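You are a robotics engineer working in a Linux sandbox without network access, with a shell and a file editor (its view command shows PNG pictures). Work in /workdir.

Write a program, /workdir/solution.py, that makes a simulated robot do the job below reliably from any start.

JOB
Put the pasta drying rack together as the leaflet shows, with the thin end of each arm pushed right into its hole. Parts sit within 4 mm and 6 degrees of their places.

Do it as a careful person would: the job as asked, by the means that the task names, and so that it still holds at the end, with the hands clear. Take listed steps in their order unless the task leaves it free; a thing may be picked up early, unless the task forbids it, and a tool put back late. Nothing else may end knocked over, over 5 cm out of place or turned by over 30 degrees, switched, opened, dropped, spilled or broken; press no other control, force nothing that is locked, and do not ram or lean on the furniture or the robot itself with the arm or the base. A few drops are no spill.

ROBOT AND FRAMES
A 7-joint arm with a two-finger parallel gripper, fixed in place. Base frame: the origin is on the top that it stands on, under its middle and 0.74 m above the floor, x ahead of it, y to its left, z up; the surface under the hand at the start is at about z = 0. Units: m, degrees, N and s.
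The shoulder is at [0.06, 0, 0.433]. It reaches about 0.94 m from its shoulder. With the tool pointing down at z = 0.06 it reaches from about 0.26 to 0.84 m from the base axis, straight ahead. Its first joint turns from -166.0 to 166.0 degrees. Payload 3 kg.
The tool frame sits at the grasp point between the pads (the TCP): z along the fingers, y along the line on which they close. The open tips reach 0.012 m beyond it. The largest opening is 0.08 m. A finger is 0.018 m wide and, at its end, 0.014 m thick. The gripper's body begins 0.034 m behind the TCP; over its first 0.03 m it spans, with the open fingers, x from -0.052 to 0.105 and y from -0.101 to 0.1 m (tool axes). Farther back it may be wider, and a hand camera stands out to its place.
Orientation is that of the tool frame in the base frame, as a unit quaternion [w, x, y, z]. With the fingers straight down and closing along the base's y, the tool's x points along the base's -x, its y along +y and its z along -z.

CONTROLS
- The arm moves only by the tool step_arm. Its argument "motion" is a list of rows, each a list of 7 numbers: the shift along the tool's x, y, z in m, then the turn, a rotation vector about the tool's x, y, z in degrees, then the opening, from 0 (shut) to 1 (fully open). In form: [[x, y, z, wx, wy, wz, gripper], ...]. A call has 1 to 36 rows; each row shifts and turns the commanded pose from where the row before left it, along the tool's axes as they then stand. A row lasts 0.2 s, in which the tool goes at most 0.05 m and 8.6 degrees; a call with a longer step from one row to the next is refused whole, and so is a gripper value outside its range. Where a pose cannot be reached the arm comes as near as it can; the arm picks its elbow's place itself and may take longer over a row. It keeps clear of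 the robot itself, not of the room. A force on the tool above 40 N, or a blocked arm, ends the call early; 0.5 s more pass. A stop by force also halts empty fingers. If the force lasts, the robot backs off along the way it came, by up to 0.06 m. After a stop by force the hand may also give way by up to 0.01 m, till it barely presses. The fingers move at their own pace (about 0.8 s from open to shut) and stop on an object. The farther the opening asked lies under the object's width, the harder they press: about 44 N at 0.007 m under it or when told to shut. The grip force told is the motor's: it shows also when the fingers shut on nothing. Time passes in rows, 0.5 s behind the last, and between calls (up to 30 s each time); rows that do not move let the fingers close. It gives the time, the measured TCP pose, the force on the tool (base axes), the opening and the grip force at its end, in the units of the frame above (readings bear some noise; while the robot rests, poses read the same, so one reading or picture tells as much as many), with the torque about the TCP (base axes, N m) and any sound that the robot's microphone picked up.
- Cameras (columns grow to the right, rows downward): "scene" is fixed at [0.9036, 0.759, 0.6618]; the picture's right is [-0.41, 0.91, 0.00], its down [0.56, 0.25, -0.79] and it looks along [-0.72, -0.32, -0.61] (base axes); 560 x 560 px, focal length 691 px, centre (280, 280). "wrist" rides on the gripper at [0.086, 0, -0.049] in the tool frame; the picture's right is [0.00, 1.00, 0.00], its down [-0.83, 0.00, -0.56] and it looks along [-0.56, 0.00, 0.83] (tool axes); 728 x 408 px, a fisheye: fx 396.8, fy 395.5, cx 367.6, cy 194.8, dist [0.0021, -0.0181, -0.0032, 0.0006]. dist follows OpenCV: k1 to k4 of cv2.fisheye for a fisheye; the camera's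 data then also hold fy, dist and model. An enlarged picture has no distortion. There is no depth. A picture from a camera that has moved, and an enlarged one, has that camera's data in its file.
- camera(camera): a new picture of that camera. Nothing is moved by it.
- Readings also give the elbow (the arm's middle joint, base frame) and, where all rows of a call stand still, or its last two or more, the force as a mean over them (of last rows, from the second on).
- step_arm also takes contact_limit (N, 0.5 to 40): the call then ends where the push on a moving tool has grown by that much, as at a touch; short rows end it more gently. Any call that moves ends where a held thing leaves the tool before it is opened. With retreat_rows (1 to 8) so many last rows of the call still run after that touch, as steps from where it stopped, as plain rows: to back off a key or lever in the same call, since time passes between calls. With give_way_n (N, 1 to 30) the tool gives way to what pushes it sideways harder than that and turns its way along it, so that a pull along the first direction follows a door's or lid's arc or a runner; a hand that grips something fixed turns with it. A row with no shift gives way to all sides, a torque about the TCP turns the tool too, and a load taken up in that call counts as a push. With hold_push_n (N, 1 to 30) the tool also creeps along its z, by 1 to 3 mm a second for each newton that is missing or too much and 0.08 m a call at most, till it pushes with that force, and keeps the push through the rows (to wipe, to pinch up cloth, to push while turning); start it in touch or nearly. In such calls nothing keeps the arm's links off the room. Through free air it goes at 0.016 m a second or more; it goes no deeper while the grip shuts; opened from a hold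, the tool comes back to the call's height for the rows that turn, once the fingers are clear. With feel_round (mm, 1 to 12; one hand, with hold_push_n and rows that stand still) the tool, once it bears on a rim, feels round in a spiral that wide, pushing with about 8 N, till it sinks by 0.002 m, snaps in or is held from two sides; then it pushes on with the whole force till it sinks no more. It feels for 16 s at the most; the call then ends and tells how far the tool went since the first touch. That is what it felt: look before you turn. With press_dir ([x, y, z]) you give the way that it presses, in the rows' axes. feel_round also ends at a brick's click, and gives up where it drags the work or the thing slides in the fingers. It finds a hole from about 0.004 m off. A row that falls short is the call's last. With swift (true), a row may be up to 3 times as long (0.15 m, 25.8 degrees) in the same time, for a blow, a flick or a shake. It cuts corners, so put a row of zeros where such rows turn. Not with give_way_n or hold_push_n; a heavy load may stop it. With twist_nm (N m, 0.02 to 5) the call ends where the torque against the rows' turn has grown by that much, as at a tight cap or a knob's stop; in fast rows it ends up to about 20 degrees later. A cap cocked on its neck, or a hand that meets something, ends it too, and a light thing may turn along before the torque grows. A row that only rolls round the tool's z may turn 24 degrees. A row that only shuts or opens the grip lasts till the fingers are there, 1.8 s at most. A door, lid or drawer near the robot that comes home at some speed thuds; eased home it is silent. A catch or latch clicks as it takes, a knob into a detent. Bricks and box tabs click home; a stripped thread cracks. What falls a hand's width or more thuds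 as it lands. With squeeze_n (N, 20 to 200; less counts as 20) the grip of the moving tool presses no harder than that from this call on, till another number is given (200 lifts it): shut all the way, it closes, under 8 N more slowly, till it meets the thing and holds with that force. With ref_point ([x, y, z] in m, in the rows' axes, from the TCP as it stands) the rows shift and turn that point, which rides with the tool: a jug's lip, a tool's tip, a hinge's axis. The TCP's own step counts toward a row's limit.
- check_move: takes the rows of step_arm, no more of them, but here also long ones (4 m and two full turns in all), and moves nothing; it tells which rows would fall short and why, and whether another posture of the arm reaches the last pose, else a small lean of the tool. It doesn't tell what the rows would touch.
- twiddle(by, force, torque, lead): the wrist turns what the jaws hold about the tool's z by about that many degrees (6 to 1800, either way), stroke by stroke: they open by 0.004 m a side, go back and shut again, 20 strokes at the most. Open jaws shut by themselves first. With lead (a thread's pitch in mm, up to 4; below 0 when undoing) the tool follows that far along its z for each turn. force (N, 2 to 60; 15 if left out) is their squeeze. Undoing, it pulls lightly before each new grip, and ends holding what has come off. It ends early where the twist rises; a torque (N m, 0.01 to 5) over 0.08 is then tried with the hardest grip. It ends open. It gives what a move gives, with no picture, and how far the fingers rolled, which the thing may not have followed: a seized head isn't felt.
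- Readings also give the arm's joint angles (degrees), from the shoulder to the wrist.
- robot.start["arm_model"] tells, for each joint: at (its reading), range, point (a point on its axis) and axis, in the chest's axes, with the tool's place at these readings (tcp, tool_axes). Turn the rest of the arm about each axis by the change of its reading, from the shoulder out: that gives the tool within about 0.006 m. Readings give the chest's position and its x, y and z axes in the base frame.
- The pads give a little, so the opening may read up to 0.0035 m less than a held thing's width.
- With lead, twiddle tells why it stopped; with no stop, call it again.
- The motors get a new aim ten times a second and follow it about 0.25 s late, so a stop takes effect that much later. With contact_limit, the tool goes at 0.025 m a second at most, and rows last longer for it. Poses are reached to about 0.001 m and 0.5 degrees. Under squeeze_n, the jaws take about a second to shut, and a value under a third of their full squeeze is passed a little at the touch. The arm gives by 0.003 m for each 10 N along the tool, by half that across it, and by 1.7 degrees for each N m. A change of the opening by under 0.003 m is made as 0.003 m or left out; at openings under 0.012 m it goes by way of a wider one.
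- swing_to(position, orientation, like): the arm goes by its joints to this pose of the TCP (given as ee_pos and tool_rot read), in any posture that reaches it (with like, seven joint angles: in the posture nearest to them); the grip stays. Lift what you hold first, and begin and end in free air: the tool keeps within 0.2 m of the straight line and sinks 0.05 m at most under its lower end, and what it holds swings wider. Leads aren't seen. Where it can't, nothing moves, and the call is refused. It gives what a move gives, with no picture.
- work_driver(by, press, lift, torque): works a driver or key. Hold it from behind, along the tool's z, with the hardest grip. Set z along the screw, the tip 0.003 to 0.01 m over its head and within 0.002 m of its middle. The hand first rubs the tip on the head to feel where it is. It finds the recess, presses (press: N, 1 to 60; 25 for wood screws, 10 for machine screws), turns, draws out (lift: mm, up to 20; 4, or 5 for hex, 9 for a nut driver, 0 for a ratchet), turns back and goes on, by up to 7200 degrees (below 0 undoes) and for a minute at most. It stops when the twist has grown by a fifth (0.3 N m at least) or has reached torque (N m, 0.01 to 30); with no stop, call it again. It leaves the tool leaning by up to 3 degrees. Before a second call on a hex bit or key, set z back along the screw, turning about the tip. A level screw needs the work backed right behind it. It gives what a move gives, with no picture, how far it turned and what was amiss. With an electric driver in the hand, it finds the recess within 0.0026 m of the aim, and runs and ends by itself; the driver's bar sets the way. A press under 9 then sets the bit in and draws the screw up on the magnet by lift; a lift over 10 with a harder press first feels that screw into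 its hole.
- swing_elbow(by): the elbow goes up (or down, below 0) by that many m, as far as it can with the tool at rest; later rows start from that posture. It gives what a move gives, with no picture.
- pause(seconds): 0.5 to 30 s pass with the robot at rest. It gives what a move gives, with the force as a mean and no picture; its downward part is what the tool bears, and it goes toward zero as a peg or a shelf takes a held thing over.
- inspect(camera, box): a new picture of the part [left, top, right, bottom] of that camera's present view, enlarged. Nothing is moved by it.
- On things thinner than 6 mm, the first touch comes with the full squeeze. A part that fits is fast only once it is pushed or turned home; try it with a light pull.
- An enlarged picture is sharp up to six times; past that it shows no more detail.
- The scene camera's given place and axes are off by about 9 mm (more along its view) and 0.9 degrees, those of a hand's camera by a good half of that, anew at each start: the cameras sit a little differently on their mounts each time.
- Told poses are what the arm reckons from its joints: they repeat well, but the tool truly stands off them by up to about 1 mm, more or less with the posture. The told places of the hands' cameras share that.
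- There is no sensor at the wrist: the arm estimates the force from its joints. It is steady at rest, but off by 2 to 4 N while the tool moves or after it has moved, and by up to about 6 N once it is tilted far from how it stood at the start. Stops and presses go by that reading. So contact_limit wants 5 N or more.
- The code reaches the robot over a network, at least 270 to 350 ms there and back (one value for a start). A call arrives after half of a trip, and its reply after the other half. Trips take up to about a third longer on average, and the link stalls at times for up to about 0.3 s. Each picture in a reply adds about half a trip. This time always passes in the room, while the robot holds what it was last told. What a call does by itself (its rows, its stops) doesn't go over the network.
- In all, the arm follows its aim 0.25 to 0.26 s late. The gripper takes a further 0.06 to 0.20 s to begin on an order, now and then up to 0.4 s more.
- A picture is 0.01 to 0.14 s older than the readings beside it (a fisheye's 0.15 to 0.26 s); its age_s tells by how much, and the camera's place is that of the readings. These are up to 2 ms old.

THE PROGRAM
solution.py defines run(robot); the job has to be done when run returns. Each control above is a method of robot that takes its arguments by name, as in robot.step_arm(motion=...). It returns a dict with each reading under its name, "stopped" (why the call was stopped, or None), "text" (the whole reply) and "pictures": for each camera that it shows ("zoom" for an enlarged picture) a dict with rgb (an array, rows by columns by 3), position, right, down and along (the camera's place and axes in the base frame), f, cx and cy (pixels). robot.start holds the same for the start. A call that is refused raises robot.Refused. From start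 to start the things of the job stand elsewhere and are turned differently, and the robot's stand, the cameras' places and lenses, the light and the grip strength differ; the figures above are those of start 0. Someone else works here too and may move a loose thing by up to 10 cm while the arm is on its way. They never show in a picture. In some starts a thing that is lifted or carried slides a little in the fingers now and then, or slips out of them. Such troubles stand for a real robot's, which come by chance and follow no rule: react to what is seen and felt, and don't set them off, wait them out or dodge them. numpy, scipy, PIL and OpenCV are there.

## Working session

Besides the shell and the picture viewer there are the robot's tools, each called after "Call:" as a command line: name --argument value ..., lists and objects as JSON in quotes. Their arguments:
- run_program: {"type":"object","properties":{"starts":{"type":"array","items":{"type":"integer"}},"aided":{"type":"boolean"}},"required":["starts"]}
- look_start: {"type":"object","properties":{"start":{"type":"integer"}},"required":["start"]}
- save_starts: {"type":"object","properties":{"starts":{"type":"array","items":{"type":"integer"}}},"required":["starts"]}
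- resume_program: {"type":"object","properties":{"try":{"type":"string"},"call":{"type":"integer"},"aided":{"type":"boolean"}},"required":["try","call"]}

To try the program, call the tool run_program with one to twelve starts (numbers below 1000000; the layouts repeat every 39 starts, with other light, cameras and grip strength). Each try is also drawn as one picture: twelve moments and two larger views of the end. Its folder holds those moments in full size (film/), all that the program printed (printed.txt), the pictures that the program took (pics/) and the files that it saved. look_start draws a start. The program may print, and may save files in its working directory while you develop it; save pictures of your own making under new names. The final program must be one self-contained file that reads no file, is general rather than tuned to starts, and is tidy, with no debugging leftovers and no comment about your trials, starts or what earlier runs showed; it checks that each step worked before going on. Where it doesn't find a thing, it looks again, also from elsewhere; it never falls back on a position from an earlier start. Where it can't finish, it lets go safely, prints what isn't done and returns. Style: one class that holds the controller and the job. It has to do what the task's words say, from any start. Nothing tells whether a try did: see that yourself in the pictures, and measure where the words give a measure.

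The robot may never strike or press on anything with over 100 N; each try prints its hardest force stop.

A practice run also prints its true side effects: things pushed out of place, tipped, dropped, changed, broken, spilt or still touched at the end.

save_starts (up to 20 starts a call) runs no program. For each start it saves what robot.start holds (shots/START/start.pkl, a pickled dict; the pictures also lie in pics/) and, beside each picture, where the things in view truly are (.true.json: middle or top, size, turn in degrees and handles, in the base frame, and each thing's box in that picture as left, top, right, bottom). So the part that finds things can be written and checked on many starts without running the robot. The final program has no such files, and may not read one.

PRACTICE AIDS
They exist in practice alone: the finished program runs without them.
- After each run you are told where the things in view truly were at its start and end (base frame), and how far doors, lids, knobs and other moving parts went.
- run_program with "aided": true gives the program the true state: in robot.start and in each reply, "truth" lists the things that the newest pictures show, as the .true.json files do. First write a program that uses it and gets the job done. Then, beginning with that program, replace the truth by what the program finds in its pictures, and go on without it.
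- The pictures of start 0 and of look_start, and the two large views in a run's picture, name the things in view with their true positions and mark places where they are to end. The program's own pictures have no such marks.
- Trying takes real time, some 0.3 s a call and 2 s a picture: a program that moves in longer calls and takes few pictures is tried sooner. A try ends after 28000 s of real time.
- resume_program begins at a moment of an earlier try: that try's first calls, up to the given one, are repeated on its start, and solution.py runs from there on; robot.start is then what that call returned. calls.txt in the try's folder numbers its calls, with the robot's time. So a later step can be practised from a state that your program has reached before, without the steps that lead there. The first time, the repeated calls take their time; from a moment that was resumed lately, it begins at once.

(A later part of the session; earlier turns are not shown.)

```bash
cd /workdir && ls && wc -l src/*.py dev/*.py && cat out/dry0.txt | tail -15
```

```text
dev
out
pics
runs
shots
solution.py
src
start0
tools
   244 src/a_head.py
   283 src/b_motion.py
   160 src/c_vision.py
   137 src/d_find.py
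   157 src/e_stock.py
   182 src/f_hands.py
   326 src/g_job.py
    69 dev/base.py
     4 dev/cal9.py
    10 dev/e1.py
    12 dev/e10.py
    16 dev/e11.py
    12 dev/e12.py
    21 dev/e2.py
    10 dev/e3.py
    14 dev/e4.py
    28 dev/e5.py
    41 dev/e6.py
    37 dev/e7.py
    10 dev/e8.py
    19 dev/e9.py
    17 dev/f1.py
    19 dev/f2.py
     2 dev/f3.py
     1 dev/full.py
     2 dev/g1.py
    27 dev/kin.py
    93 dev/vis.py
    86 dev/x.py
  2039 total
24 8  (-14,-4)>2 (-23,-4)>4 (18,-4)>6 (14,-4)>0 (-18,-4)>1 (-28,-4)>5 (23,-4)>7 (27,-4)>3 21s
25 8  (14,-4)>2 (18,-4)>6 (-14,-4)>0 (-19,-4)>4 (-23,-4)>1 (-27,-4)>5 (23,-4)>3 (27,-4) !The arm can't be brought to a hole. !The arm can't be brought to a hole.~[-9,-34,180] (-8,-34)>7 21s
26 8  (-23,-4)~[14,-30,135] (-28,-4)~[0,-34,0] (14,-4)~[-5,-30,0] (28,-4)~[-22,-34,180] (-14,-4)>6 (-19,-4)>2 (23,-4)>0 (19,-4)>4 (0,-34)>3 (-4,-29)>1 (13,-29)>5 (-22,-34)>7 66s
27 8  (28,-4)~[27,-30,0] (-14,-4)>2 (14,-4)>4 (18,-4)>6 (23,-4)>0 (-18,-4)>1 (-23,-4)>3 (-28,-4)>5 (26,-29)>7 42s
28 8  (-23,-4)~[22,-25,0] (-28,-4)~[18,-30,0] (-18,-4)>2 (-14,-4)>6 (19,-4)>4 (14,-4)>0 (23,-4)>5 (28,-4)>1 (22,-25)>3 (17,-29)>7 50s
29 8  (28,-4)~[14,-30,135] (-14,-4)>2 (14,-4)>4 (19,-4)>6 (23,-4)>0 (-23,-4)>5 (-18,-4)>1 (-27,-4)>3 (13,-29)>7 53s
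30 8  (14,-4)>6 (23,-4)>0 (28,-4)>2 (19,-4)>4 (-19,-4)>7 (-14,-4)>3 (-23,-4)>1 (-28,-4)>5 39s
31 8  (14,-4)~[23,-25,135] (-14,-4)>4 (19,-4)>2 (23,-4)>6 (28,-4)>0 (-19,-4)>5 (-23,-4)>1 (-28,-4)>3 (22,-25)>7 34s
32 8  (28,-4)~[13,-30,0] (-14,-4)>2 (14,-4)>4 (19,-4)>6 (23,-4)>0 (-18,-4)>3 (-23,-4)>5 (-27,-4)>1 (13,-29)>7 40s
33 8  (-23,-4)~[13,-30,0] (-28,-4)~[13,-34,0] (-14,-4)>2 (-19,-4)>4 (14,-4)>6 (19,-4)>0 (23,-4)>5 (28,-4)>1 (13,-29)>3 (13,-34)>7 45s
34 8  (-14,-4)~[22,-30,0] (19,-4)>2 (23,-4)>0 (28,-4)>4 (14,-4)>6 (-19,-4)>1 (-23,-4)>3 (-28,-4)>7 (22,-29)>5 44s
35 8  (27,-4)~[22,-30,0] (-14,-4)>4 (14,-4)>2 (18,-4)>6 (23,-4)>0 (-23,-4)>1 (-18,-4)>5 (-27,-4)>3 (22,-29)>7 43s
36 8  (-28,-4)~[23,-25,135] (23,-4)>0 (14,-4)>2 (19,-4)>6 (28,-4)>4 (22,-25)>5 (-14,-4)>7 (-19,-4)>1 (-23,-4)>3 58s
37 8  (-23,-4)~[13,-25,0] (-27,-4)~[18,-30,0] (-18,-4)>2 (-14,-4)>6 (14,-4)>4 (18,-4)>0 (23,-4)>5 (28,-4)>1 (13,-25)>3 (17,-29)>7 46s
38 8  (28,-4)~[27,-30,0] (-14,-4)>2 (14,-4)>4 (19,-4)>6 (23,-4)>0 (-19,-4)>1 (-28,-4)>7 (-23,-4)>5 (26,-29)>3 38s
```

```bash
cd /workdir && cat src/a_head.py src/b_motion.py
```

```text
"""Puts the pasta drying rack together in the leaflet's order.

The post goes into the foot, the head onto the post, then come the four arms
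that run square to the foot's sides and last the four diagonal ones.

Poses are 4 x 4 matrices in the base frame unless they are named otherwise.
Lengths are in m, joint angles in radians and all other angles in degrees.
"""
import contextlib
import functools
import itertools

import cv2
import numpy as np
from scipy.sparse.csgraph import dijkstra
from scipy.spatial.distance import cdist
from scipy.spatial.transform import Rotation

X, Y, Z = np.eye(3)


def unit(v):
    return v / (np.linalg.norm(v, axis=-1, keepdims=True) + 1e-12)


def pose(rotation=np.eye(3), place=(0, 0, 0)):
    result = np.eye(4)
    result[:3, :3], result[:3, 3] = rotation, place
    return result


def shift(*place):
    return pose(place=np.hstack(place))


def turn(axis, degrees):
    return pose(cv2.Rodrigues(np.radians(degrees) * np.asarray(axis, float))[0])


def nudge(six):
    """The pose for a shift and a rotation vector in radians."""
    return pose(cv2.Rodrigues(np.asarray(six[3:], float))[0], six[:3])


def axes(place, x, z):
    """The pose at a place with that z axis, and its x axis as near to x as can be."""
    z = unit(z)
    y = unit(np.cross(z, x))
    return pose(np.column_stack([np.cross(y, z), y, z]), place)


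def apply(frame, points):
    return np.asarray(points) @ frame[:3, :3].T + frame[:3, 3]


def heading(v):
    return np.degrees(np.arctan2(v[1], v[0]))


def gap(a, b):
    """Distance and angle between two poses."""
    angle = Rotation.from_matrix(a[:3, :3].T @ b[:3, :3]).magnitude()
    return np.linalg.norm(a[:3, 3] - b[:3, 3]), np.degrees(angle)


def between(a, b, step, degrees):
    """Evenly spaced poses on the straight way from a to b, without a."""
    distance, angle = gap(a, b)
    count = int(max(1, np.ceil(distance / step - 1e-6), np.ceil(angle / degrees - 1e-6)))
    spin = Rotation.from_matrix(a[:3, :3].T @ b[:3, :3]).as_rotvec()
    return [pose(a[:3, :3] @ cv2.Rodrigues(spin * t)[0], a[:3, 3] + t * (b[:3, 3] - a[:3, 3]))
            for t in np.arange(1, count + 1) / count]


def ramp(value, none, full):
    return np.clip((value - none) / (full - none), 0, 1)


def prism(sides, *levels):
    """Corners of a convex body round z, from (distance of its faces, height) pairs."""
    a = 2 * np.pi * (np.arange(sides) + 0.5) / sides
    ring = np.column_stack([np.cos(a), np.sin(a), 0 * a]) / np.cos(np.pi / sides)
    return np.vstack([radius * ring + height * Z for radius, height in levels])


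def block(half, radius, middle=(0, 0, 0)):
    """Corners of a box with rounded edges."""
    signs = np.array(list(itertools.product((-1, 1), repeat=3)))
    ways = unit(np.array([w for w in itertools.product(range(3), repeat=3) if max(w) == 2], float))
    return (signs[:, None] * (np.array(half) - radius + radius * ways)).reshape(-1, 3) + middle


def rim(x, y, width, weights):
    """Four strips round a rectangle, for a pattern."""
    return [(strip, weights) for strip in ((-x, x, y, y + width), (-x, x, -y - width, -y),
                                           (x, x + width, -y, y), (-x - width, -x, -y, y))]


def balls(radius, first, last=None, count=1):
    """A row of spheres, as x, y, z, radius."""
    return [(*p, radius) for p in np.linspace(first, first if last is None else last, count)]


# The kit. The foot's and the head's frames lie in their undersides, the post's in
# its middle and an arm's in its thin tip; z runs along the post, and toward that tip.
KIT = {'foot': 1, 'post': 1, 'head': 1, 'arm': 8}
BOARD_HALF, BOARD_TOP = (0.33, 0.15), 0.012
RAIL_TOP, RAILS_Y = 0.024, (-0.09, 0.0)
FOOT_HALF, FOOT_HEIGHT = 0.088, 0.034
POST_HALF, POST_REACH, TENON_HALF, TENON = 0.013, 0.114, 0.008, 0.024
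HEAD_HALF, HEAD_HEIGHT, HOLE_HEIGHT, HOLE_SLOPE = 0.029, 0.047, 0.0368, 2.0
ARM_RADIUS, ARM_LENGTH, PIN_RADIUS, PIN = 0.005, 0.1695, 0.004, 0.0172

# Each part as convex pieces, for finding its outline in a picture.
SHAPES = {
    'board': [block((*BOARD_HALF, BOARD_TOP / 2), 0.002, Z * BOARD_TOP / 2)],
    'foot': [block((FOOT_HALF, FOOT_HALF, FOOT_HEIGHT / 2), 0.003, Z * FOOT_HEIGHT / 2)],
    'post': [block((POST_HALF, POST_HALF, POST_REACH - TENON), 0.002),
             prism(4, (TENON_HALF - 0.0015, -POST_REACH), (TENON_HALF, 0.0015 - POST_REACH),
                   (TENON_HALF, POST_REACH - 0.0015), (TENON_HALF - 0.0015, POST_REACH))],
    'head': [prism(8, (HEAD_HALF - 0.0015, 0), (HEAD_HALF, 0.0015),
                   (HEAD_HALF, HEAD_HEIGHT - 0.0015), (HEAD_HALF - 0.0015, HEAD_HEIGHT))],
    'arm': [prism(24, (ARM_RADIUS - 0.001, -ARM_LENGTH), (ARM_RADIUS, 0.001 - ARM_LENGTH),
                  (ARM_RADIUS, -PIN)),
            prism(24, (PIN_RADIUS, -PIN), (PIN_RADIUS, -0.0012), (PIN_RADIUS - 0.0012, 0))],
}

# Flat faces within that outline whose rims show from near by.
FACES = {'head': [prism(8, (HEAD_HALF - 0.0015, HEAD_HEIGHT))]}

# Each part as boxes (frame, half sizes, padding) where it is in the way, and as spheres when held.
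BOXES = {
    'foot': [(shift(Z * FOOT_HEIGHT / 2), (FOOT_HALF, FOOT_HALF, FOOT_HEIGHT / 2), 0)],
    'post': [(np.eye(4), (POST_HALF, POST_HALF, POST_REACH), 0)],
    'head': [(shift(Z * HEAD_HEIGHT / 2) @ turn(Z, 45 * k), (HEAD_HALF, 0.012, HEAD_HEIGHT / 2), 0)
             for k in range(4)],
    'arm': [(shift(-Z * ARM_LENGTH / 2), (0, 0, ARM_LENGTH / 2 - 0.003), ARM_RADIUS)],
}
LOADS = {
    'post': balls(0.018, -0.1 * Z, 0.1 * Z, 11),
    'head': balls(0.034, 0.021 * Z, 0.026 * Z, 2),
    'arm': balls(0.006, -0.165 * Z, -0.005 * Z, 21),
}

# What each thing looks like from above: rectangles (x from, x to, y from, y to), each with
# what speaks for and against it there, as weights of table, board, pale and dark wood.
PALE, DARK = np.eye(4)[2:]
PATTERNS = {
    'board': [((-0.33, 0.33, -0.15, 0.15), (-1, 1, 0, 0)), ((-0.29, 0.29, -0.13, 0.04), (PALE + DARK) / 2)]
    + rim(0.335, 0.155, 0.035, (0.1, -0.1, 0, 0)),
    'foot': [((-0.085, 0.085, -0.085, 0.085), DARK)] + rim(0.092, 0.092, 0.012, -DARK / 4),
    'post': [((-0.11, 0.11, -0.011, 0.011), PALE)] + rim(0.118, 0.018, 0.012, -PALE / 3),
    'head': [((-0.022, 0.022, -0.022, 0.022), DARK)] + rim(0.035, 0.035, 0.01, -DARK / 4),
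    'arm': [((-0.082, 0.082, -0.003, 0.003), PALE)] + rim(0.087, 0.007, 0.005, -PALE / 4),
}
# The height at which each pattern is sought, the size of the cells and the angles to try.
SEARCHES = {'board': (0.012, 0.008, range(0, 360, 3)), 'foot': (0.046, 0.004, range(0, 90, 2)),
            'post': (0.03, 0.003, range(0, 180, 3)), 'head': (0.045, 0.003, range(0, 90, 30)),
            'arm': (0.025, 0.002, range(0, 180, 2))}
# How far a part that was seen lying may be off, along and about its own axes.
SPREADS = {'board': (0.01, 0.01, 0.0002, 0.02, 0.02, 2), 'foot': (0.01, 0.01, 0.0002, 0.02, 0.02, 3),
           'head': (0.006, 0.006, 0.0003, 0.1, 0.1, 6), 'post': (0.00005, 0.005, 0.005, 3, 0.02, 0.02),
           'arm': (0.00005, 0.005, 0.005, 3, 0.02, 0), 'aslant': (0.004, 0.005, 0.005, 3, 2, 0),
           'in hole': (0.001, 0.001, 0.001, 2, 2, 0)}

# The robot as spheres: the links by the joint that carries them, measured from the
# shoulder with the arm straight up, and the hand in the tool frame.
UPRIGHT = np.radians([0, 0, 0, 0, 0, 180, 0])
LINKS = {
    2: balls(0.065, (0, 0, 0.12), (0, 0, 0.22), 3) + balls(0.06, (0.08, 0.055, 0.316)),
    3: balls(0.06, (0.08, -0.055, 0.316), (0.08, 0, 0.316), 2)
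    + balls(0.06, (0.05, -0.03, 0.37), (0, 0, 0.43), 2),
    4: balls(0.058, (0, 0, 0.47), (0, 0.03, 0.53), 3) + balls(0.036, (0, 0.075, 0.56), (0, 0.092, 0.65), 4)
    + balls(0.053, (0, 0.08, 0.7), (0, 0.03, 0.7), 3),
    5: balls(0.053, (0, -0.005, 0.7), (0.088, 0, 0.7), 4) + balls(0.048, (0.088, 0, 0.738), (0.088, 0, 0.67), 3),
}
HAND = (balls(0.046, (0, 0, -0.155), (0, 0, -0.135), 2)
        + balls(0.028, (-0.018, -0.066, -0.133), (0.018, -0.066, -0.133), 2)
        + balls(0.014, (0, 0.06, -0.125), (0, 0.1, -0.12), 3)
        + balls(0.027, (0, -0.078, -0.092), (0, 0.078, -0.092), 6)
        + balls(0.025, (0, -0.08, -0.068), (0, 0.08, -0.068), 7)
        + balls(0.013, (-0.007, -0.089, -0.049), (-0.007, 0.089, -0.049), 12)
        + balls(0.013, (0.007, -0.089, -0.049), (0.007, 0.089, -0.049), 12)
        + balls(0.021, (-0.04, 0, -0.061), (-0.04, 0, -0.076), 2)
        + balls(0.013, (0.04, 0, -0.092), (0.075, 0, -0.078), 3) + balls(0.022, (0.097, 0, -0.067)))
FINGER = ([(x, y, z, 0.0045) for x in (-0.005, 0.005) for y in (0.004, 0.01) for z in (0.0075, 0, -0.007)]
          + [(x, y, 0.011, 0.001) for x in (-0.008, 0.008) for y in (0.001, 0.013)]
          + balls(0.0105, (0, 0.012, -0.017), (0, 0.016, -0.029), 2))
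FINGER_BOXES = [(0.007, 0.002, (0.0095, 0.007, 0.01)), (0.014, -0.022, (0.0105, 0.013, 0.016))]
# The first six joints of postures with the hand down and ahead, from which others are sought.
STANCES = [(0, 20, 0, 115, 0, 50), (30, 30, -30, 115, 20, 40), (-30, 30, 30, 115, -20, 40),
           (60, 40, -55, 115, 50, 30), (-60, 40, 55, 115, -50, 30), (45, 25, -10, 160, 60, 0), (-45, 25, 10, 160, -60, 0)]
FULL_OPENING = 0.08
SIGHT = 30  # from the tool's z to the middle of the view that the fingers leave free
MOUNT_SPREAD = (0.006, 0.006, 0.009, 0.6, 0.6, 0.6)

# For each part the opening with which it is approached and its width between the pads.
OPENINGS = {'post': 0.044, 'head': FULL_OPENING, 'arm': 0.022}
WIDTHS = {'post': 2 * POST_HALF, 'head': 2 * HEAD_HALF, 'arm': 2 * ARM_RADIUS}
ROLLS = (0, 10, -10, 25, -25, 45, -45)  # of the hand about an arm that it puts in
ENTRY_SLOPE = 4.0  # a little steeper than the hole, which tips up as the post gives
SAG = 500  # degrees that a free arm hangs for each m that it stands out
SEATED = 0.0015  # the widest gap between the head and the shoulder of an arm that is right in
HEAD_SEEN = 0.8  # how well the head's outline has to lie on edges
# Where a tenon is tried, one after another, round the place where its socket seems to be.
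POKES = 0.0025 * np.array([(0, 0), (1, 0), (-1, 0), (0, 1), (0, -1), (2, 0), (-2, 0), (1, 1), (-1, -1), (1, -1), (-1, 1)])
WARMTH_WEIGHT = 800
RELAY_COST = 20
# Where the camera looks, one after another, for the parts: x and y on the board, the
# distance, and the way that the hand faces with the leeway in that.
OUTLOOKS = [(0, -0.01, 0.46, 90, 0), (-0.17, -0.04, 0.33, 0, 0), (0.17, -0.04, 0.33, 0, 0),
            (0, -0.2, 0.4, 90, 180), (-0.3, -0.2, 0.35, 90, 180), (0.3, -0.2, 0.35, 90, 180),
            (0.35, 0.05, 0.35, 90, 180), (-0.35, 0.05, 0.35, 90, 180), (0, 0.08, 0.4, 90, 180)]


def middle_of(kind, place):
    return apply(place, BOXES[kind][0][0][:3, 3])


class RackBuilder:
    """Drives the robot through the job."""

    def __init__(self, robot):
        self.robot = robot
        self.random = np.random.default_rng(0)
        self.held = None
        self.read(robot.start)
        self.aim = self.tool.copy()
        self.opening = FULL_OPENING
        self.model_arm(robot.start)
        self.lens = self.keep(robot.start['pictures']['wrist'])
        self.wrist = np.linalg.inv(self.tool) @ self.lens['frame']
        self.mount = np.eye(4)
        self.board = None
        self.parts = {}
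        self.loose_arms = []
        self.filled = set()
        self.fixed = set()
        self.bare = []
        self.standing_out = {}
        self.source = self.way_out = None
        self.misfits = 0
        self.next_hole = None
        self.stale = True

    # ---- The arm's kinematics ----

    def model_arm(self, start):
        model, chest = start['arm_model'], np.array(start['chest position'])
        self.reference, self.limits = np.radians(model['at']), np.radians(model['range'])
        self.pivots, self.hinges = np.array(model['point']) + chest, unit(np.array(model['axis']))
        self.twists = np.zeros((7, 4, 4))
        for twist, pivot, hinge in zip(self.twists, self.pivots, self.hinges):
            twist[:3, :3], twist[:3, 3] = np.cross(np.eye(3), hinge), np.cross(pivot, hinge)
        self.flange = axes(np.array(model['tcp']) + chest, *np.array(model['tool_axes'])[[0, 2]])
        upright = self.links(UPRIGHT[None])[0]
        self.link_balls = {
            joint: np.c_[apply(np.linalg.inv(upright[joint]), np.array(row)[:, :3] + self.pivots[1]),
                         np.array(row)[:, 3]]
            for joint, row in LINKS.items()}

    def links(self, postures):
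        """How each link is moved from the reference posture."""
        angle = (postures - self.reference)[..., None, None]
        moves = np.eye(4) + np.sin(angle) * self.twists + (1 - np.cos(angle)) * (self.twists @ self.twists)
        for joint in range(1, 7):
            moves[:, joint] = moves[:, joint - 1] @ moves[:, joint]
        return moves

    def forward(self, postures):
        """The tool's poses and Jacobians."""
        moves = self.links(postures)
        tools = moves[:, 6] @ self.flange
        hinges = (moves[..., :3, :3] @ self.hinges[..., None])[..., 0]
        pivots = (moves[..., :3, :3] @ self.pivots[..., None])[..., 0] + moves[..., :3, 3]
        columns = np.concatenate([np.cross(hinges, tools[:, None, :3, 3] - pivots), hinges], 2)
        return tools, columns.transpose(0, 2, 1)

    def solve(self, targets, postures, rounds, spare):
        """Moves postures to the targets by the least joint motion, as the robot does."""
        low, high = self.limits[:, 0] + spare, self.limits[:, 1] - spare
        for _ in range(rounds):
            tools, jacobian = self.forward(postures)
            spin = Rotation.from_matrix(targets[:, :3, :3] @ tools[:, :3, :3].transpose(0, 2, 1))
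            error = np.c_[targets[:, :3, 3] - tools[:, :3, 3], spin.as_rotvec()]
            normal = jacobian @ jacobian.transpose(0, 2, 1) + 1e-4 * np.eye(6)
            step = (jacobian.transpose(0, 2, 1) @ np.linalg.solve(normal, error[..., None]))[..., 0]
            step /= np.maximum(1, np.abs(step).max(1, keepdims=True) / 0.4)
            postures = np.clip(postures + step, low, high)
        return postures, np.linalg.norm(error * [1, 1, 1, 0.1, 0.1, 0.1], axis=1) < 5e-4

    # ---- What is in the way ----

    @staticmethod
    def boxes(things, margin=0):
        """The boxes, as (frame, half sizes, padding), of things given as (kind, pose)."""
        return [(place @ frame, half, padding + margin)
                for kind, place in things for frame, half, padding in BOXES[kind]]

    def things(self):
        """The parts whose places are known, as (kind, pose)."""
        arms = self.loose_arms + [self.seat(hole) for hole in self.filled]
        return list(self.parts.items()) + [('arm', arm) for arm in arms]

    def home(self, kind):
        """Where the post or the head belongs."""
        height = POST_REACH - TENON if kind == 'post' else 2 * (POST_REACH - TENON)
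        return self.parts['foot'] @ shift(Z * (FOOT_HEIGHT + height))

    def seat(self, hole, slope=HOLE_SLOPE, out=0):
        """Where the arm of that hole belongs. The even holes lie square to the foot's sides."""
        mouth = self.parts['head'] @ turn(Z, 45 * hole) @ shift(HEAD_HALF, 0, HOLE_HEIGHT)
        return mouth @ turn(Y, -90 - slope) @ shift((PIN - out) * Z)

    def rails(self):
        """The boxes of the notched strips on which the arms are laid out."""
        return [(self.board @ shift(side * 0.2125, y, 0.0195), (0.086, 0.006, 0.0075), 0)
                for side in (-1, 1) for y in RAILS_Y]

    def obstacles(self):
        boxes = [(shift(0, 0, -0.5), (3, 3, 0.5), -0.001),
                 (shift(-0.03, 0.04, 0.05), (0.185, 0.2, 0.05), 0),
                 (shift(-0.165, 0.15, 0.7), (0, 0, 0.7), 0.06)]
        if self.board is not None:
            # Behind the board stand the leaflet, cloths and the wall.
            near = [(np.eye(4), (*BOARD_HALF, BOARD_TOP), -0.001),
                    (shift(-0.27, 0.168, 0) @ turn(X, 56) @ shift(0, 0.16, -0.1), (0.3, 0.16, 0.1), 0),
                    (shift(0.17, 0.3, 0), (0.16, 0.1, 0.03), 0.02),
                    (shift(0.17, 0.3, 0), (0.1, 0.04, 0.08), 0.035),
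                    (shift(0, 0.9, 0), (3, 0.5, 3), 0)]
            boxes += [(self.board @ frame, half, padding) for frame, half, padding in near] + self.rails()
        return boxes + self.boxes(self.things())

    def clearance(self, postures, opening=None, loaded=True, boxes=None):
        """The least room round the robot and its load; the upper links count as a little thicker."""
        finger = np.array(FINGER) + [0, (self.opening if opening is None else opening) / 2, 0, 0]
        hand = np.vstack([np.array(HAND) + [0, 0, 0, 0.003], finger, finger * [1, -1, 1, 1]])
        if self.held and loaded:
            load = np.array(LOADS[self.held[0]])
            hand = np.vstack([hand, np.c_[apply(self.held[1], load[:, :3]), load[:, 3]]])
        rows = {joint: row + [0, 0, 0, 0.01] for joint, row in self.link_balls.items()}
        rows[6] = np.c_[apply(self.flange, hand[:, :3]), hand[:, 3]]
        moves = self.links(postures)
        centres = np.concatenate([moves[:, joint, :3, :3] @ row[:, :3].T + moves[:, joint, :3, 3:]
                                  for joint, row in rows.items()], 2).astype(np.float32)
        radii = np.concatenate([row[:, 3] for row in rows.values()]).astype(np.float32)
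        if boxes is not None:
            return self.room(centres, radii, boxes)
        far_end = len(rows[2]) + len(rows[3])
        trunk = centres[:, :, far_end:] - self.pivots[1][:, None]
        trunk[:, 2] = np.maximum(trunk[:, 2] - 0.1, 0)
        return np.minimum((np.linalg.norm(trunk, axis=1) - 0.13 - radii[far_end:]).min(1),
                          self.room(centres, radii, self.obstacles()))

    @staticmethod
    def room(centres, radii, boxes):
        """For each of several sets of spheres (centres as columns), the least distance to the boxes."""
        room = np.full(len(centres), np.inf)
        for frame, half, padding in boxes:
            back = np.linalg.inv(frame).astype(np.float32)
            out = np.abs(back[:3, :3] @ centres + back[:3, 3:]) - np.float32(half)[:, None]
            distance = np.sqrt((np.maximum(out, 0) ** 2).sum(1)) + np.minimum(out.max(1), 0)
            room = np.minimum(room, (distance - radii).min(1) - padding)
        return room

    # ---- Planning ----

    def seeds(self, tool):
        """Postures to start from, with the elbow and the wrist to either side."""
        bearing = heading(tool[:3, 3] - 0.2 * tool[:3, 2])
        roll = (bearing + 180 - heading(np.cross(tool[:3, 1], -Z)) + 225) % 360 - 225
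        guesses = [(bearing + first, *middle, last) for first, *middle in STANCES
                   for last in (roll, roll + 360 * (1 if roll < -45 else -1)) if -290 < last < 200]
        return np.clip(np.radians(guesses), *self.limits.T)

    def choose(self, strokes, costs, opening=None, least=0.001, loaded=1, more_seeds=()):
        """Ranks ways to run one of several strokes (equally long lists of tool poses).

        Returns (stroke's number, posture at its first pose, cost), best first. The load
        is minded on the first `loaded` poses only.
        """
        if not len(strokes):
            return []
        strokes = np.array(strokes)
        seeds = [[*self.seeds(stroke[0]), *more_seeds] for stroke in strokes]
        which = np.repeat(np.arange(len(strokes)), [len(s) for s in seeds])
        postures, good = self.solve(strokes[which, 0], np.vstack(seeds), 25, 0.12)
        which, first = which[good], postures[good]
        postures, room, ease = first, np.full(len(first), np.inf), np.full(len(first), np.inf)
        for k in range(strokes.shape[1]):
            if not len(which):
                return []
            postures, good = self.solve(strokes[which, k], postures, 6, 0.07)
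            here = self.clearance(postures, opening, k < loaded)
            room = np.minimum(room, here)
            stiffness = np.linalg.svd(self.forward(postures)[1], compute_uv=False)[:, -1]
            spare = np.minimum(postures - self.limits[:, 0], self.limits[:, 1] - postures).min(1)
            ease = np.minimum(ease, np.minimum(stiffness / 0.12, spare / 0.35))
            good &= (here > (max(least, 0.008) if k == 0 else least)) & (ease > 0.2) & (postures[:, 5] < 2.3)
            which, first, postures, room, ease = (a[good] for a in (which, first, postures, room, ease))
        cost = (np.asarray(costs)[which] + 2 * (1 - np.minimum(room / 0.012, 1)) ** 2
                + 3 * (1 - np.minimum(ease, 1)) ** 2 + 0.08 * np.linalg.norm(first - self.joints, axis=1)
                + 0.15 * first[:, 2] ** 2 + 0.05 * first[:, 4] ** 2)
        return [(which[k], first[k], cost[k]) for k in np.argsort(cost)]

    def detours(self, start, goal, count):
        """Random postures, mostly with the tool above the straight joint motion between two others."""
        share, size, scatter = self.random.uniform([-0.5, 0, 0], [1.5, 1, 1], (count, 3)).T[..., None]
        postures = start + np.clip(share, 0, 1) * (goal - start)
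        targets = self.forward(postures)[0]
        targets[:, :3, 3] += size ** 0.7 * self.random.uniform([-0.15, -0.15, 0.1], [0.15, 0.15, 0.4], (count, 3))
        postures = self.solve(targets, postures, 6, 0.1)[0] + scatter ** 2 * self.random.normal(0, 0.3, (count, 7))
        return np.clip(postures, self.limits[:, 0] + 0.1, self.limits[:, 1] - 0.1)

    def route(self, goal):
        """Postures through which straight joint motions lead to the goal, or None."""
        ends = np.array([self.joints, goal])
        end_room = self.clearance(ends)
        end_places = self.forward(ends)[0][:, :3, 3]

        def is_free(a, b, wanted):
            postures = np.linspace(a, b, 2 + int(np.abs(a - b) @ [36, 36, 30, 24, 12, 12, 8]))
            away = np.linalg.norm(self.forward(postures)[0][:, None, :3, 3] - end_places, axis=2)
            needed = np.minimum(wanted, (np.minimum(end_room, wanted) - 0.003 + 0.08 * away).min(1))
            return (self.clearance(postures[::6]) > needed[::6]).all() and (self.clearance(postures) > needed).all()

        for wanted, count in ((0.03, 100), (0.03, 200), (0.015, 300), (0.006, 400)):
            if is_free(*ends, wanted):
                return [goal]
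            nodes = self.detours(*ends, count)
            nodes = np.vstack([ends, nodes[(self.clearance(nodes) > wanted) & (nodes[:, 5] < 2.2)]])
            lengths = np.linalg.norm((nodes[:, None] - nodes) * [1, 1, 0.8, 0.8, 0.4, 0.4, 0.3], axis=2) + 0.25
            lengths = lengths ** 1.3
            checked = set()
            while len(checked) < 2 * count:
                before = dijkstra(lengths, indices=1, return_predecessors=True)[1]
                if before[0] < 0:
                    break
                path = [0]
                while path[-1] != 1:
                    path.append(before[path[-1]])
                for a, b in zip(path, path[1:]):
                    if (a, b) not in checked:
                        checked.add((a, b))
                        if not is_free(nodes[a], nodes[b], wanted):
                            lengths[a, b] = lengths[b, a] = np.inf
                            suspects = [node for node in (a, b) if node > 1]
                            lengths[suspects] *= 1.3
                            lengths[:, suspects] *= 1.3
                            break
                else:
                    return list(nodes[path[1:]])
        return None

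    # ---- Moving ----

    def read(self, reply):
        w, x, y, z = reply['tool_rot']
        self.tool = pose(Rotation.from_quat([x, y, z, w]).as_matrix(), reply['ee_pos'])
        self.joints = np.radians(reply['joint angles'])
        self.width = reply['grip_width']
        if self.held and self.width < WIDTHS[self.held[0]] - 0.006:
            kind, self.held, self.aim = self.held[0], None, self.tool.copy()
            raise RuntimeError(f'The {kind} slipped out of the fingers.')
        return reply

    def run_rows(self, poses, **options):
        """Commands the tool through the poses. Returns whether it got to the last one."""
        rows, before = [], self.aim
        for target in poses:
            step = np.linalg.inv(before) @ target
            spin = Rotation.from_matrix(step[:3, :3]).as_rotvec(degrees=True)
            rows.append([*step[:3, 3].tolist(), *spin.tolist(), self.opening / FULL_OPENING])
            before = target
        for k in range(0, len(rows), 36):
            reply = self.read(self.robot.step_arm(motion=rows[k:k + 36], **options))
            if reply['stopped']:
                break
        distance, angle = gap(self.tool, before)
        arrived = not reply['stopped'] and distance < 0.008 and angle < 3
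        self.aim = before if arrived else self.tool.copy()
        return arrived

    def glide(self, target, step=0.02, **options):
        return self.run_rows(between(self.aim, target, step, 4) + [target], **options)

    def touch(self, target):
        """Goes to a pose, slowly for the last bit, and stops where it meets something."""
        way = between(self.aim, target, 0.0016, 1.3)
        return self.run_rows(way[2:-6:3] + way[-6:] + [target], contact_limit=8)

    def set_opening(self, opening, **options):
        self.opening = opening
        self.run_rows([self.aim] * 2, **options)

    def swing(self, posture):
        """Goes to a posture by the joints, in pieces that keep the tool near a straight line."""
        places = self.forward(np.linspace(self.joints, posture, 9))[0][:, :3, 3]
        bow = np.linalg.norm(places - np.linspace(places[0], places[-1], 9), axis=1).max()
        if bow > 0.08 or places[:, 2].min() < places[[0, -1], 2].min() - 0.025:
            return self.swing((self.joints + posture) / 2) and self.swing(posture)
        target = self.forward(posture[None])[0][0]
        x, y, z, w = Rotation.from_matrix(target[:3, :3]).as_quat().tolist()
        try:
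            reply = self.read(self.robot.swing_to(position=target[:3, 3].tolist(), orientation=[w, x, y, z],
                                                  like=np.degrees(posture).tolist()))
        except self.robot.Refused:
            return False
        arrived = not reply['stopped'] and gap(self.tool, target)[0] < 0.008
        self.aim = target if arrived else self.tool.copy()
        if reply['stopped']:
            raise RuntimeError('The arm was stopped on its way.')
        return arrived

    def go(self, strokes, costs, travel=None, **options):
        """Takes the tool to the start of the best stroke, with the fingers set to `travel` if given.

        Returns that stroke's number, or None.
        """
        ranked = self.choose(strokes, costs, more_seeds=[self.joints], **options)
        if ranked and travel not in (None, self.opening):
            self.set_opening(travel)
        for number, posture, _ in ranked[:2] + ranked[2::max(1, len(ranked) // 4)]:
            path = self.route(posture)
            if path is not None and all(self.swing(step) for step in path):
                return number
        return None
```

```bash
cd /workdir && cat src/f_hands.py
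```

```text
    # ---- Picking up and laying down ----

    @staticmethod
    def grips(kind, any_way=False):
        """Ways to take a part, as (tool's pose above it, tool's pose on it, cost) in the part's frame.

        The wrist camera faces the end that goes in. With any_way, an arm may be taken
        as it can only be laid elsewhere.
        """
        def shallow(pitch):
            """How far short of an arm's axis the tool stays so that the fingertips just clear what it lies on."""
            return min(0.012 + (0.009 * np.sin(np.radians(abs(pitch))) - 0.0043) / np.cos(np.radians(pitch)), 0.0105)

        if kind == 'head':
            holds = [(turn(Z, 45 * k) @ shift(Z * (HEAD_HEIGHT - 0.016)) @ turn(X, 180), pitch, 0, abs(pitch) / 15)
                     for k in range(8) for pitch in (0, 12, -12, 24, -24)]
        elif kind == 'post':
            holds = [(axes(-end * back * Z, end * Z, -X) @ turn(X, roll), pitch, short,
                      abs(roll) / 10 + abs(back - 0.021) * 30 + abs(pitch - 24) / 20 + short * 50)
                     for end, back, roll, pitch, short in itertools.product(
                         (1, -1), (0.021, 0.006, 0.036), (0, 4, -4, 8, -8), (24, 14), (0.003, 0.006))]
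        elif any_way:
            holds = [(axes(-back * Z, end * Z, -X) @ turn(X, roll), pitch, shallow(pitch),
                      abs(roll) / 20 + abs(back - 0.085) * 10 + abs(pitch - 10) / 40)
                     for end, back, roll, pitch in itertools.product(
                         (1, -1), (0.085, 0.066, 0.106, 0.024, 0.156), (0, 12, -12, 24, -24), (10, -8, 28))]
        else:
            holds = [(axes(-back * Z, Z, -X) @ turn(X, roll), pitch, short,
                      abs(roll) / 25 + (0.066 - back) * 40 + abs(pitch - 18) / 30 + short * 100)
                     for back, roll, pitch in itertools.product((0.066, 0.045), (0, 10, -10, 20, -20), (18, 4, 30, -10))
                     for short in (0.003, 0.006, shallow(pitch))]
        rise = 0.07 if kind == 'head' else 0.055
        return [(frame @ shift(-rise * Z) @ turn(Y, pitch) @ shift(-short * Z),
                 frame @ turn(Y, pitch) @ shift(-short * Z), cost) for frame, pitch, short, cost in holds]

    def move_part(self, kind, old, new):
        """Notes that a loose part lies at another place; None stands for the hand."""
        if kind == 'arm':
            self.loose_arms = [arm for arm in self.loose_arms if arm is not old] + [new] * (new is not None)
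        elif new is None:
            del self.parts[kind]
        else:
            self.parts[kind] = new

    def look_closely(self, kind, place, in_hole):
        """Where a part lies that the hand hovers over. An arm may have rolled, or lie the other way round."""
        pictures, boxes, guesses = [self.picture()], self.others(place), [place]
        lying_arm = kind == 'arm' and not in_hole
        if lying_arm:
            guesses += [place @ shift(0, aside, 0) for aside in (0.005, -0.005, 0.01, -0.01)]
            guesses += self.guesses(kind, pictures[0], axes(middle_of(kind, place), place[:3, 2], Z))[::2]
        seen, support = self.fit_lying(kind, guesses, pictures, 0.004, boxes)
        if lying_arm and support > 0.4:
            ways = seen, seen @ shift(-ARM_LENGTH * Z) @ turn(X, 180)
            guesses = [way @ shift(0.005 * k * Z) for k in sorted(range(-5, 6), key=abs) for way in ways]
            seen, support = self.fit_lying(kind, guesses, pictures, 0.003, boxes)
        if support < 0.5:
            raise RuntimeError(f"The {kind} isn't where it was.")
        self.move_part(kind, place, seen)
        return seen

    def take_hold(self, kind, place, grips, in_hole=False):
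        """Grips a loose part, unless a close look shows that it lies otherwise. Returns whether it could get there."""
        for opening in (OPENINGS[kind], WIDTHS[kind] + 0.006):
            number = self.go([[place @ above, place @ on] for above, on, _ in grips], [cost for *_, cost in grips],
                             opening=opening, travel=opening)
            if number is not None:
                break
        else:
            return False
        above, on, _ = grips[number]
        seen = self.look_closely(kind, place, in_hole)
        distance, angle = gap(seen @ on, place @ on)
        if distance > 0.005 or angle > 6:
            return True
        self.glide(seen @ above)
        self.touch(seen @ on)
        if gap(self.tool, seen @ on)[0] > 0.003:
            self.glide(seen @ above)
            raise RuntimeError(f'Something is in the way to the {kind}.')
        self.set_opening(0)
        if not -0.004 < self.width - WIDTHS[kind] < 0.002:
            self.set_opening(opening)
            self.glide(seen @ above)
            raise RuntimeError(f"The {kind} isn't between the fingers as it should be.")
        self.move_part(kind, seen, None)
        self.held = kind, self.squared(kind, np.linalg.inv(self.tool) @ seen)
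        self.source, self.way_out, self.misfits = self.tool @ self.held[1], seen @ above, 0
        return True

    def pick(self, kind, place, grips):
        """Goes to a loose part and picks it up. Returns whether it could get there."""
        reached = self.take_hold(kind, place, grips)
        if self.held:
            lifted = shift(0.008 * Z) @ self.aim
            self.run_rows([lifted] + between(lifted, self.way_out, 0.015, 4))
        return reached

    @staticmethod
    def squared(kind, grip):
        """A part's pose in the tool frame once the pads have centred it and turned it flat."""
        middle, along = grip[:3, 3] * [1, 0, 1], grip[:3, 2] * [1, 0, 1]
        if kind == 'head':
            return axes(middle, X, along)
        return axes(middle, -Z, along * np.sign(along[0]) if kind == 'post' else along)

    def measure_load(self, picture):
        """Notes how the held part now sits in the fingers."""
        (kind, grip), hand = self.held, self.hand_in(picture)
        pivot = {'arm': (0.005, 0.0007, 0.003, 0.4, 5, 0), 'post': (0.003, 0.002, 0, 1, 3, 0.3),
                 'head': (0.003, 0.001, 0.002, 0.4, 3, 0.5)}[kind]
        swings = [turn(Y, angle) for angle in sorted(range(-36, 37, 4), key=abs)]
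        slides = [np.eye(4)] + [shift(size * way) for size in (0.004, -0.004, 0.009, -0.009) for way in (X, Z)]
        for slips in (slides[:1], swings + slides, slides, swings):
            seen, support = self.best_fit(kind, [hand @ slip @ grip for slip in slips], [dict(picture, load=None)],
                                          0.002, pivot)
            if support > 0.85:
                break
            grip = np.linalg.inv(hand) @ seen if len(slips) > 1 else grip
        if support < 0.55:
            raise RuntimeError(f"It isn't clear how the {kind} sits in the fingers.")
        for _ in range(3 if kind == 'arm' else 1):
            seen = self.fit([(kind, seen, pivot)], [dict(picture, load=None)], 0.0006)[0][0]
        self.held = picture['load'] = kind, np.linalg.inv(hand) @ seen

    def carrying(self, place):
        """The tool's pose that brings the held part to that place."""
        return place @ np.linalg.inv(self.held[1])

    def let_go(self, away):
        """Opens the fingers and draws them back to that pose."""
        kind, self.held = self.held[0], None
        self.set_opening(OPENINGS[kind])
        self.glide(away, 0.015)

    def free_spots(self):
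        """Places on the bare table from which an arm can go into the rack however full that is, with their costs.

        A place costs more the more of the others it takes up.
        """
        def line(arm):
            return apply(np.linalg.inv(self.board) @ arm, np.linspace(0 * Z, -ARM_LENGTH * Z, 9))[:, :2]

        def crowds(arm, lines):
            return cdist(np.reshape(lines, (-1, 2)), line(arm)).reshape(-1, 9 * 9).min(1) < 0.044

        bare = cv2.erode(np.max(self.bare, axis=0), np.ones((5, 5))) > 0.5
        taken, spots = [line(arm) for arm in self.loose_arms], []
        for x, y, way in itertools.product(np.arange(-8, 9) * 0.045, np.arange(4) * 0.045 - 0.34, range(0, 360, 45)):
            spot = self.board @ shift(x, y, ARM_RADIUS) @ turn(Z, way) @ axes(X * ARM_LENGTH / 2, Z, X)
            column, row = np.round(line(spot) / 0.01 + 50).astype(int).T
            if row.min() > 13 and bare[row, column].all() and not crowds(spot, taken).any():
                spots.append(spot)
        grips = [grip for grip in self.grips('arm') if grip[1][1, 1] ** 2 > 0.999 and grip[1][0, 3] > 0.007][:4]
        hole_costs = np.array(list(self.hole_costs(grips).values()))
        usable = []
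        for spot, (numbers, costs, barred) in zip(spots, self.ways_to_take(spots, grips)):
            costs = (costs + hole_costs[:, numbers])[:, ~barred.any(1)].min(1, initial=RELAY_COST)
            if costs.min() < RELAY_COST:
                usable.append((spot, costs.mean()))
        usable = sorted(usable, key=lambda option: option[1])[:40]
        lines = [line(spot) for spot, _ in usable]
        return [(spot, cost + 6 * crowds(spot, lines).mean()) for spot, cost in usable]

    def set_aside(self):
        """Lays the held part down: an arm on the bare table, anything else where it came from."""
        kind = self.held[0]
        spots = self.free_spots() if kind == 'arm' and 'head' in self.fixed else []
        options = [(spot @ turn(Z, roll), cost + abs(roll) / 12) for spot, cost in spots for roll in (0, 12, -12)]
        options.append((self.source, 2 * RELAY_COST))
        strokes = [[shift(rise * Z) @ self.carrying(spot) for rise in (0.05, 0.008)] for spot, _ in options]
        number = self.go(strokes, [cost for _, cost in options], opening=OPENINGS[kind], least=-0.001)
        if number is None:
            raise RuntimeError(f'There is no room to lay the {kind} down.')
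        with contextlib.suppress(RuntimeError):
            self.measure_load(self.picture())
        spot = options[number][0]
        self.glide(shift(0.02 * Z) @ self.carrying(spot))
        self.touch(shift(-0.001 * Z) @ self.carrying(spot))
        self.let_go(self.aim @ shift(-0.05 * Z))
        self.move_part(kind, None, axes(spot[:3, 3], Z, spot[:3, 2]) if kind != 'head' else axes(spot[:3, 3], spot[:3, 0], Z))
```

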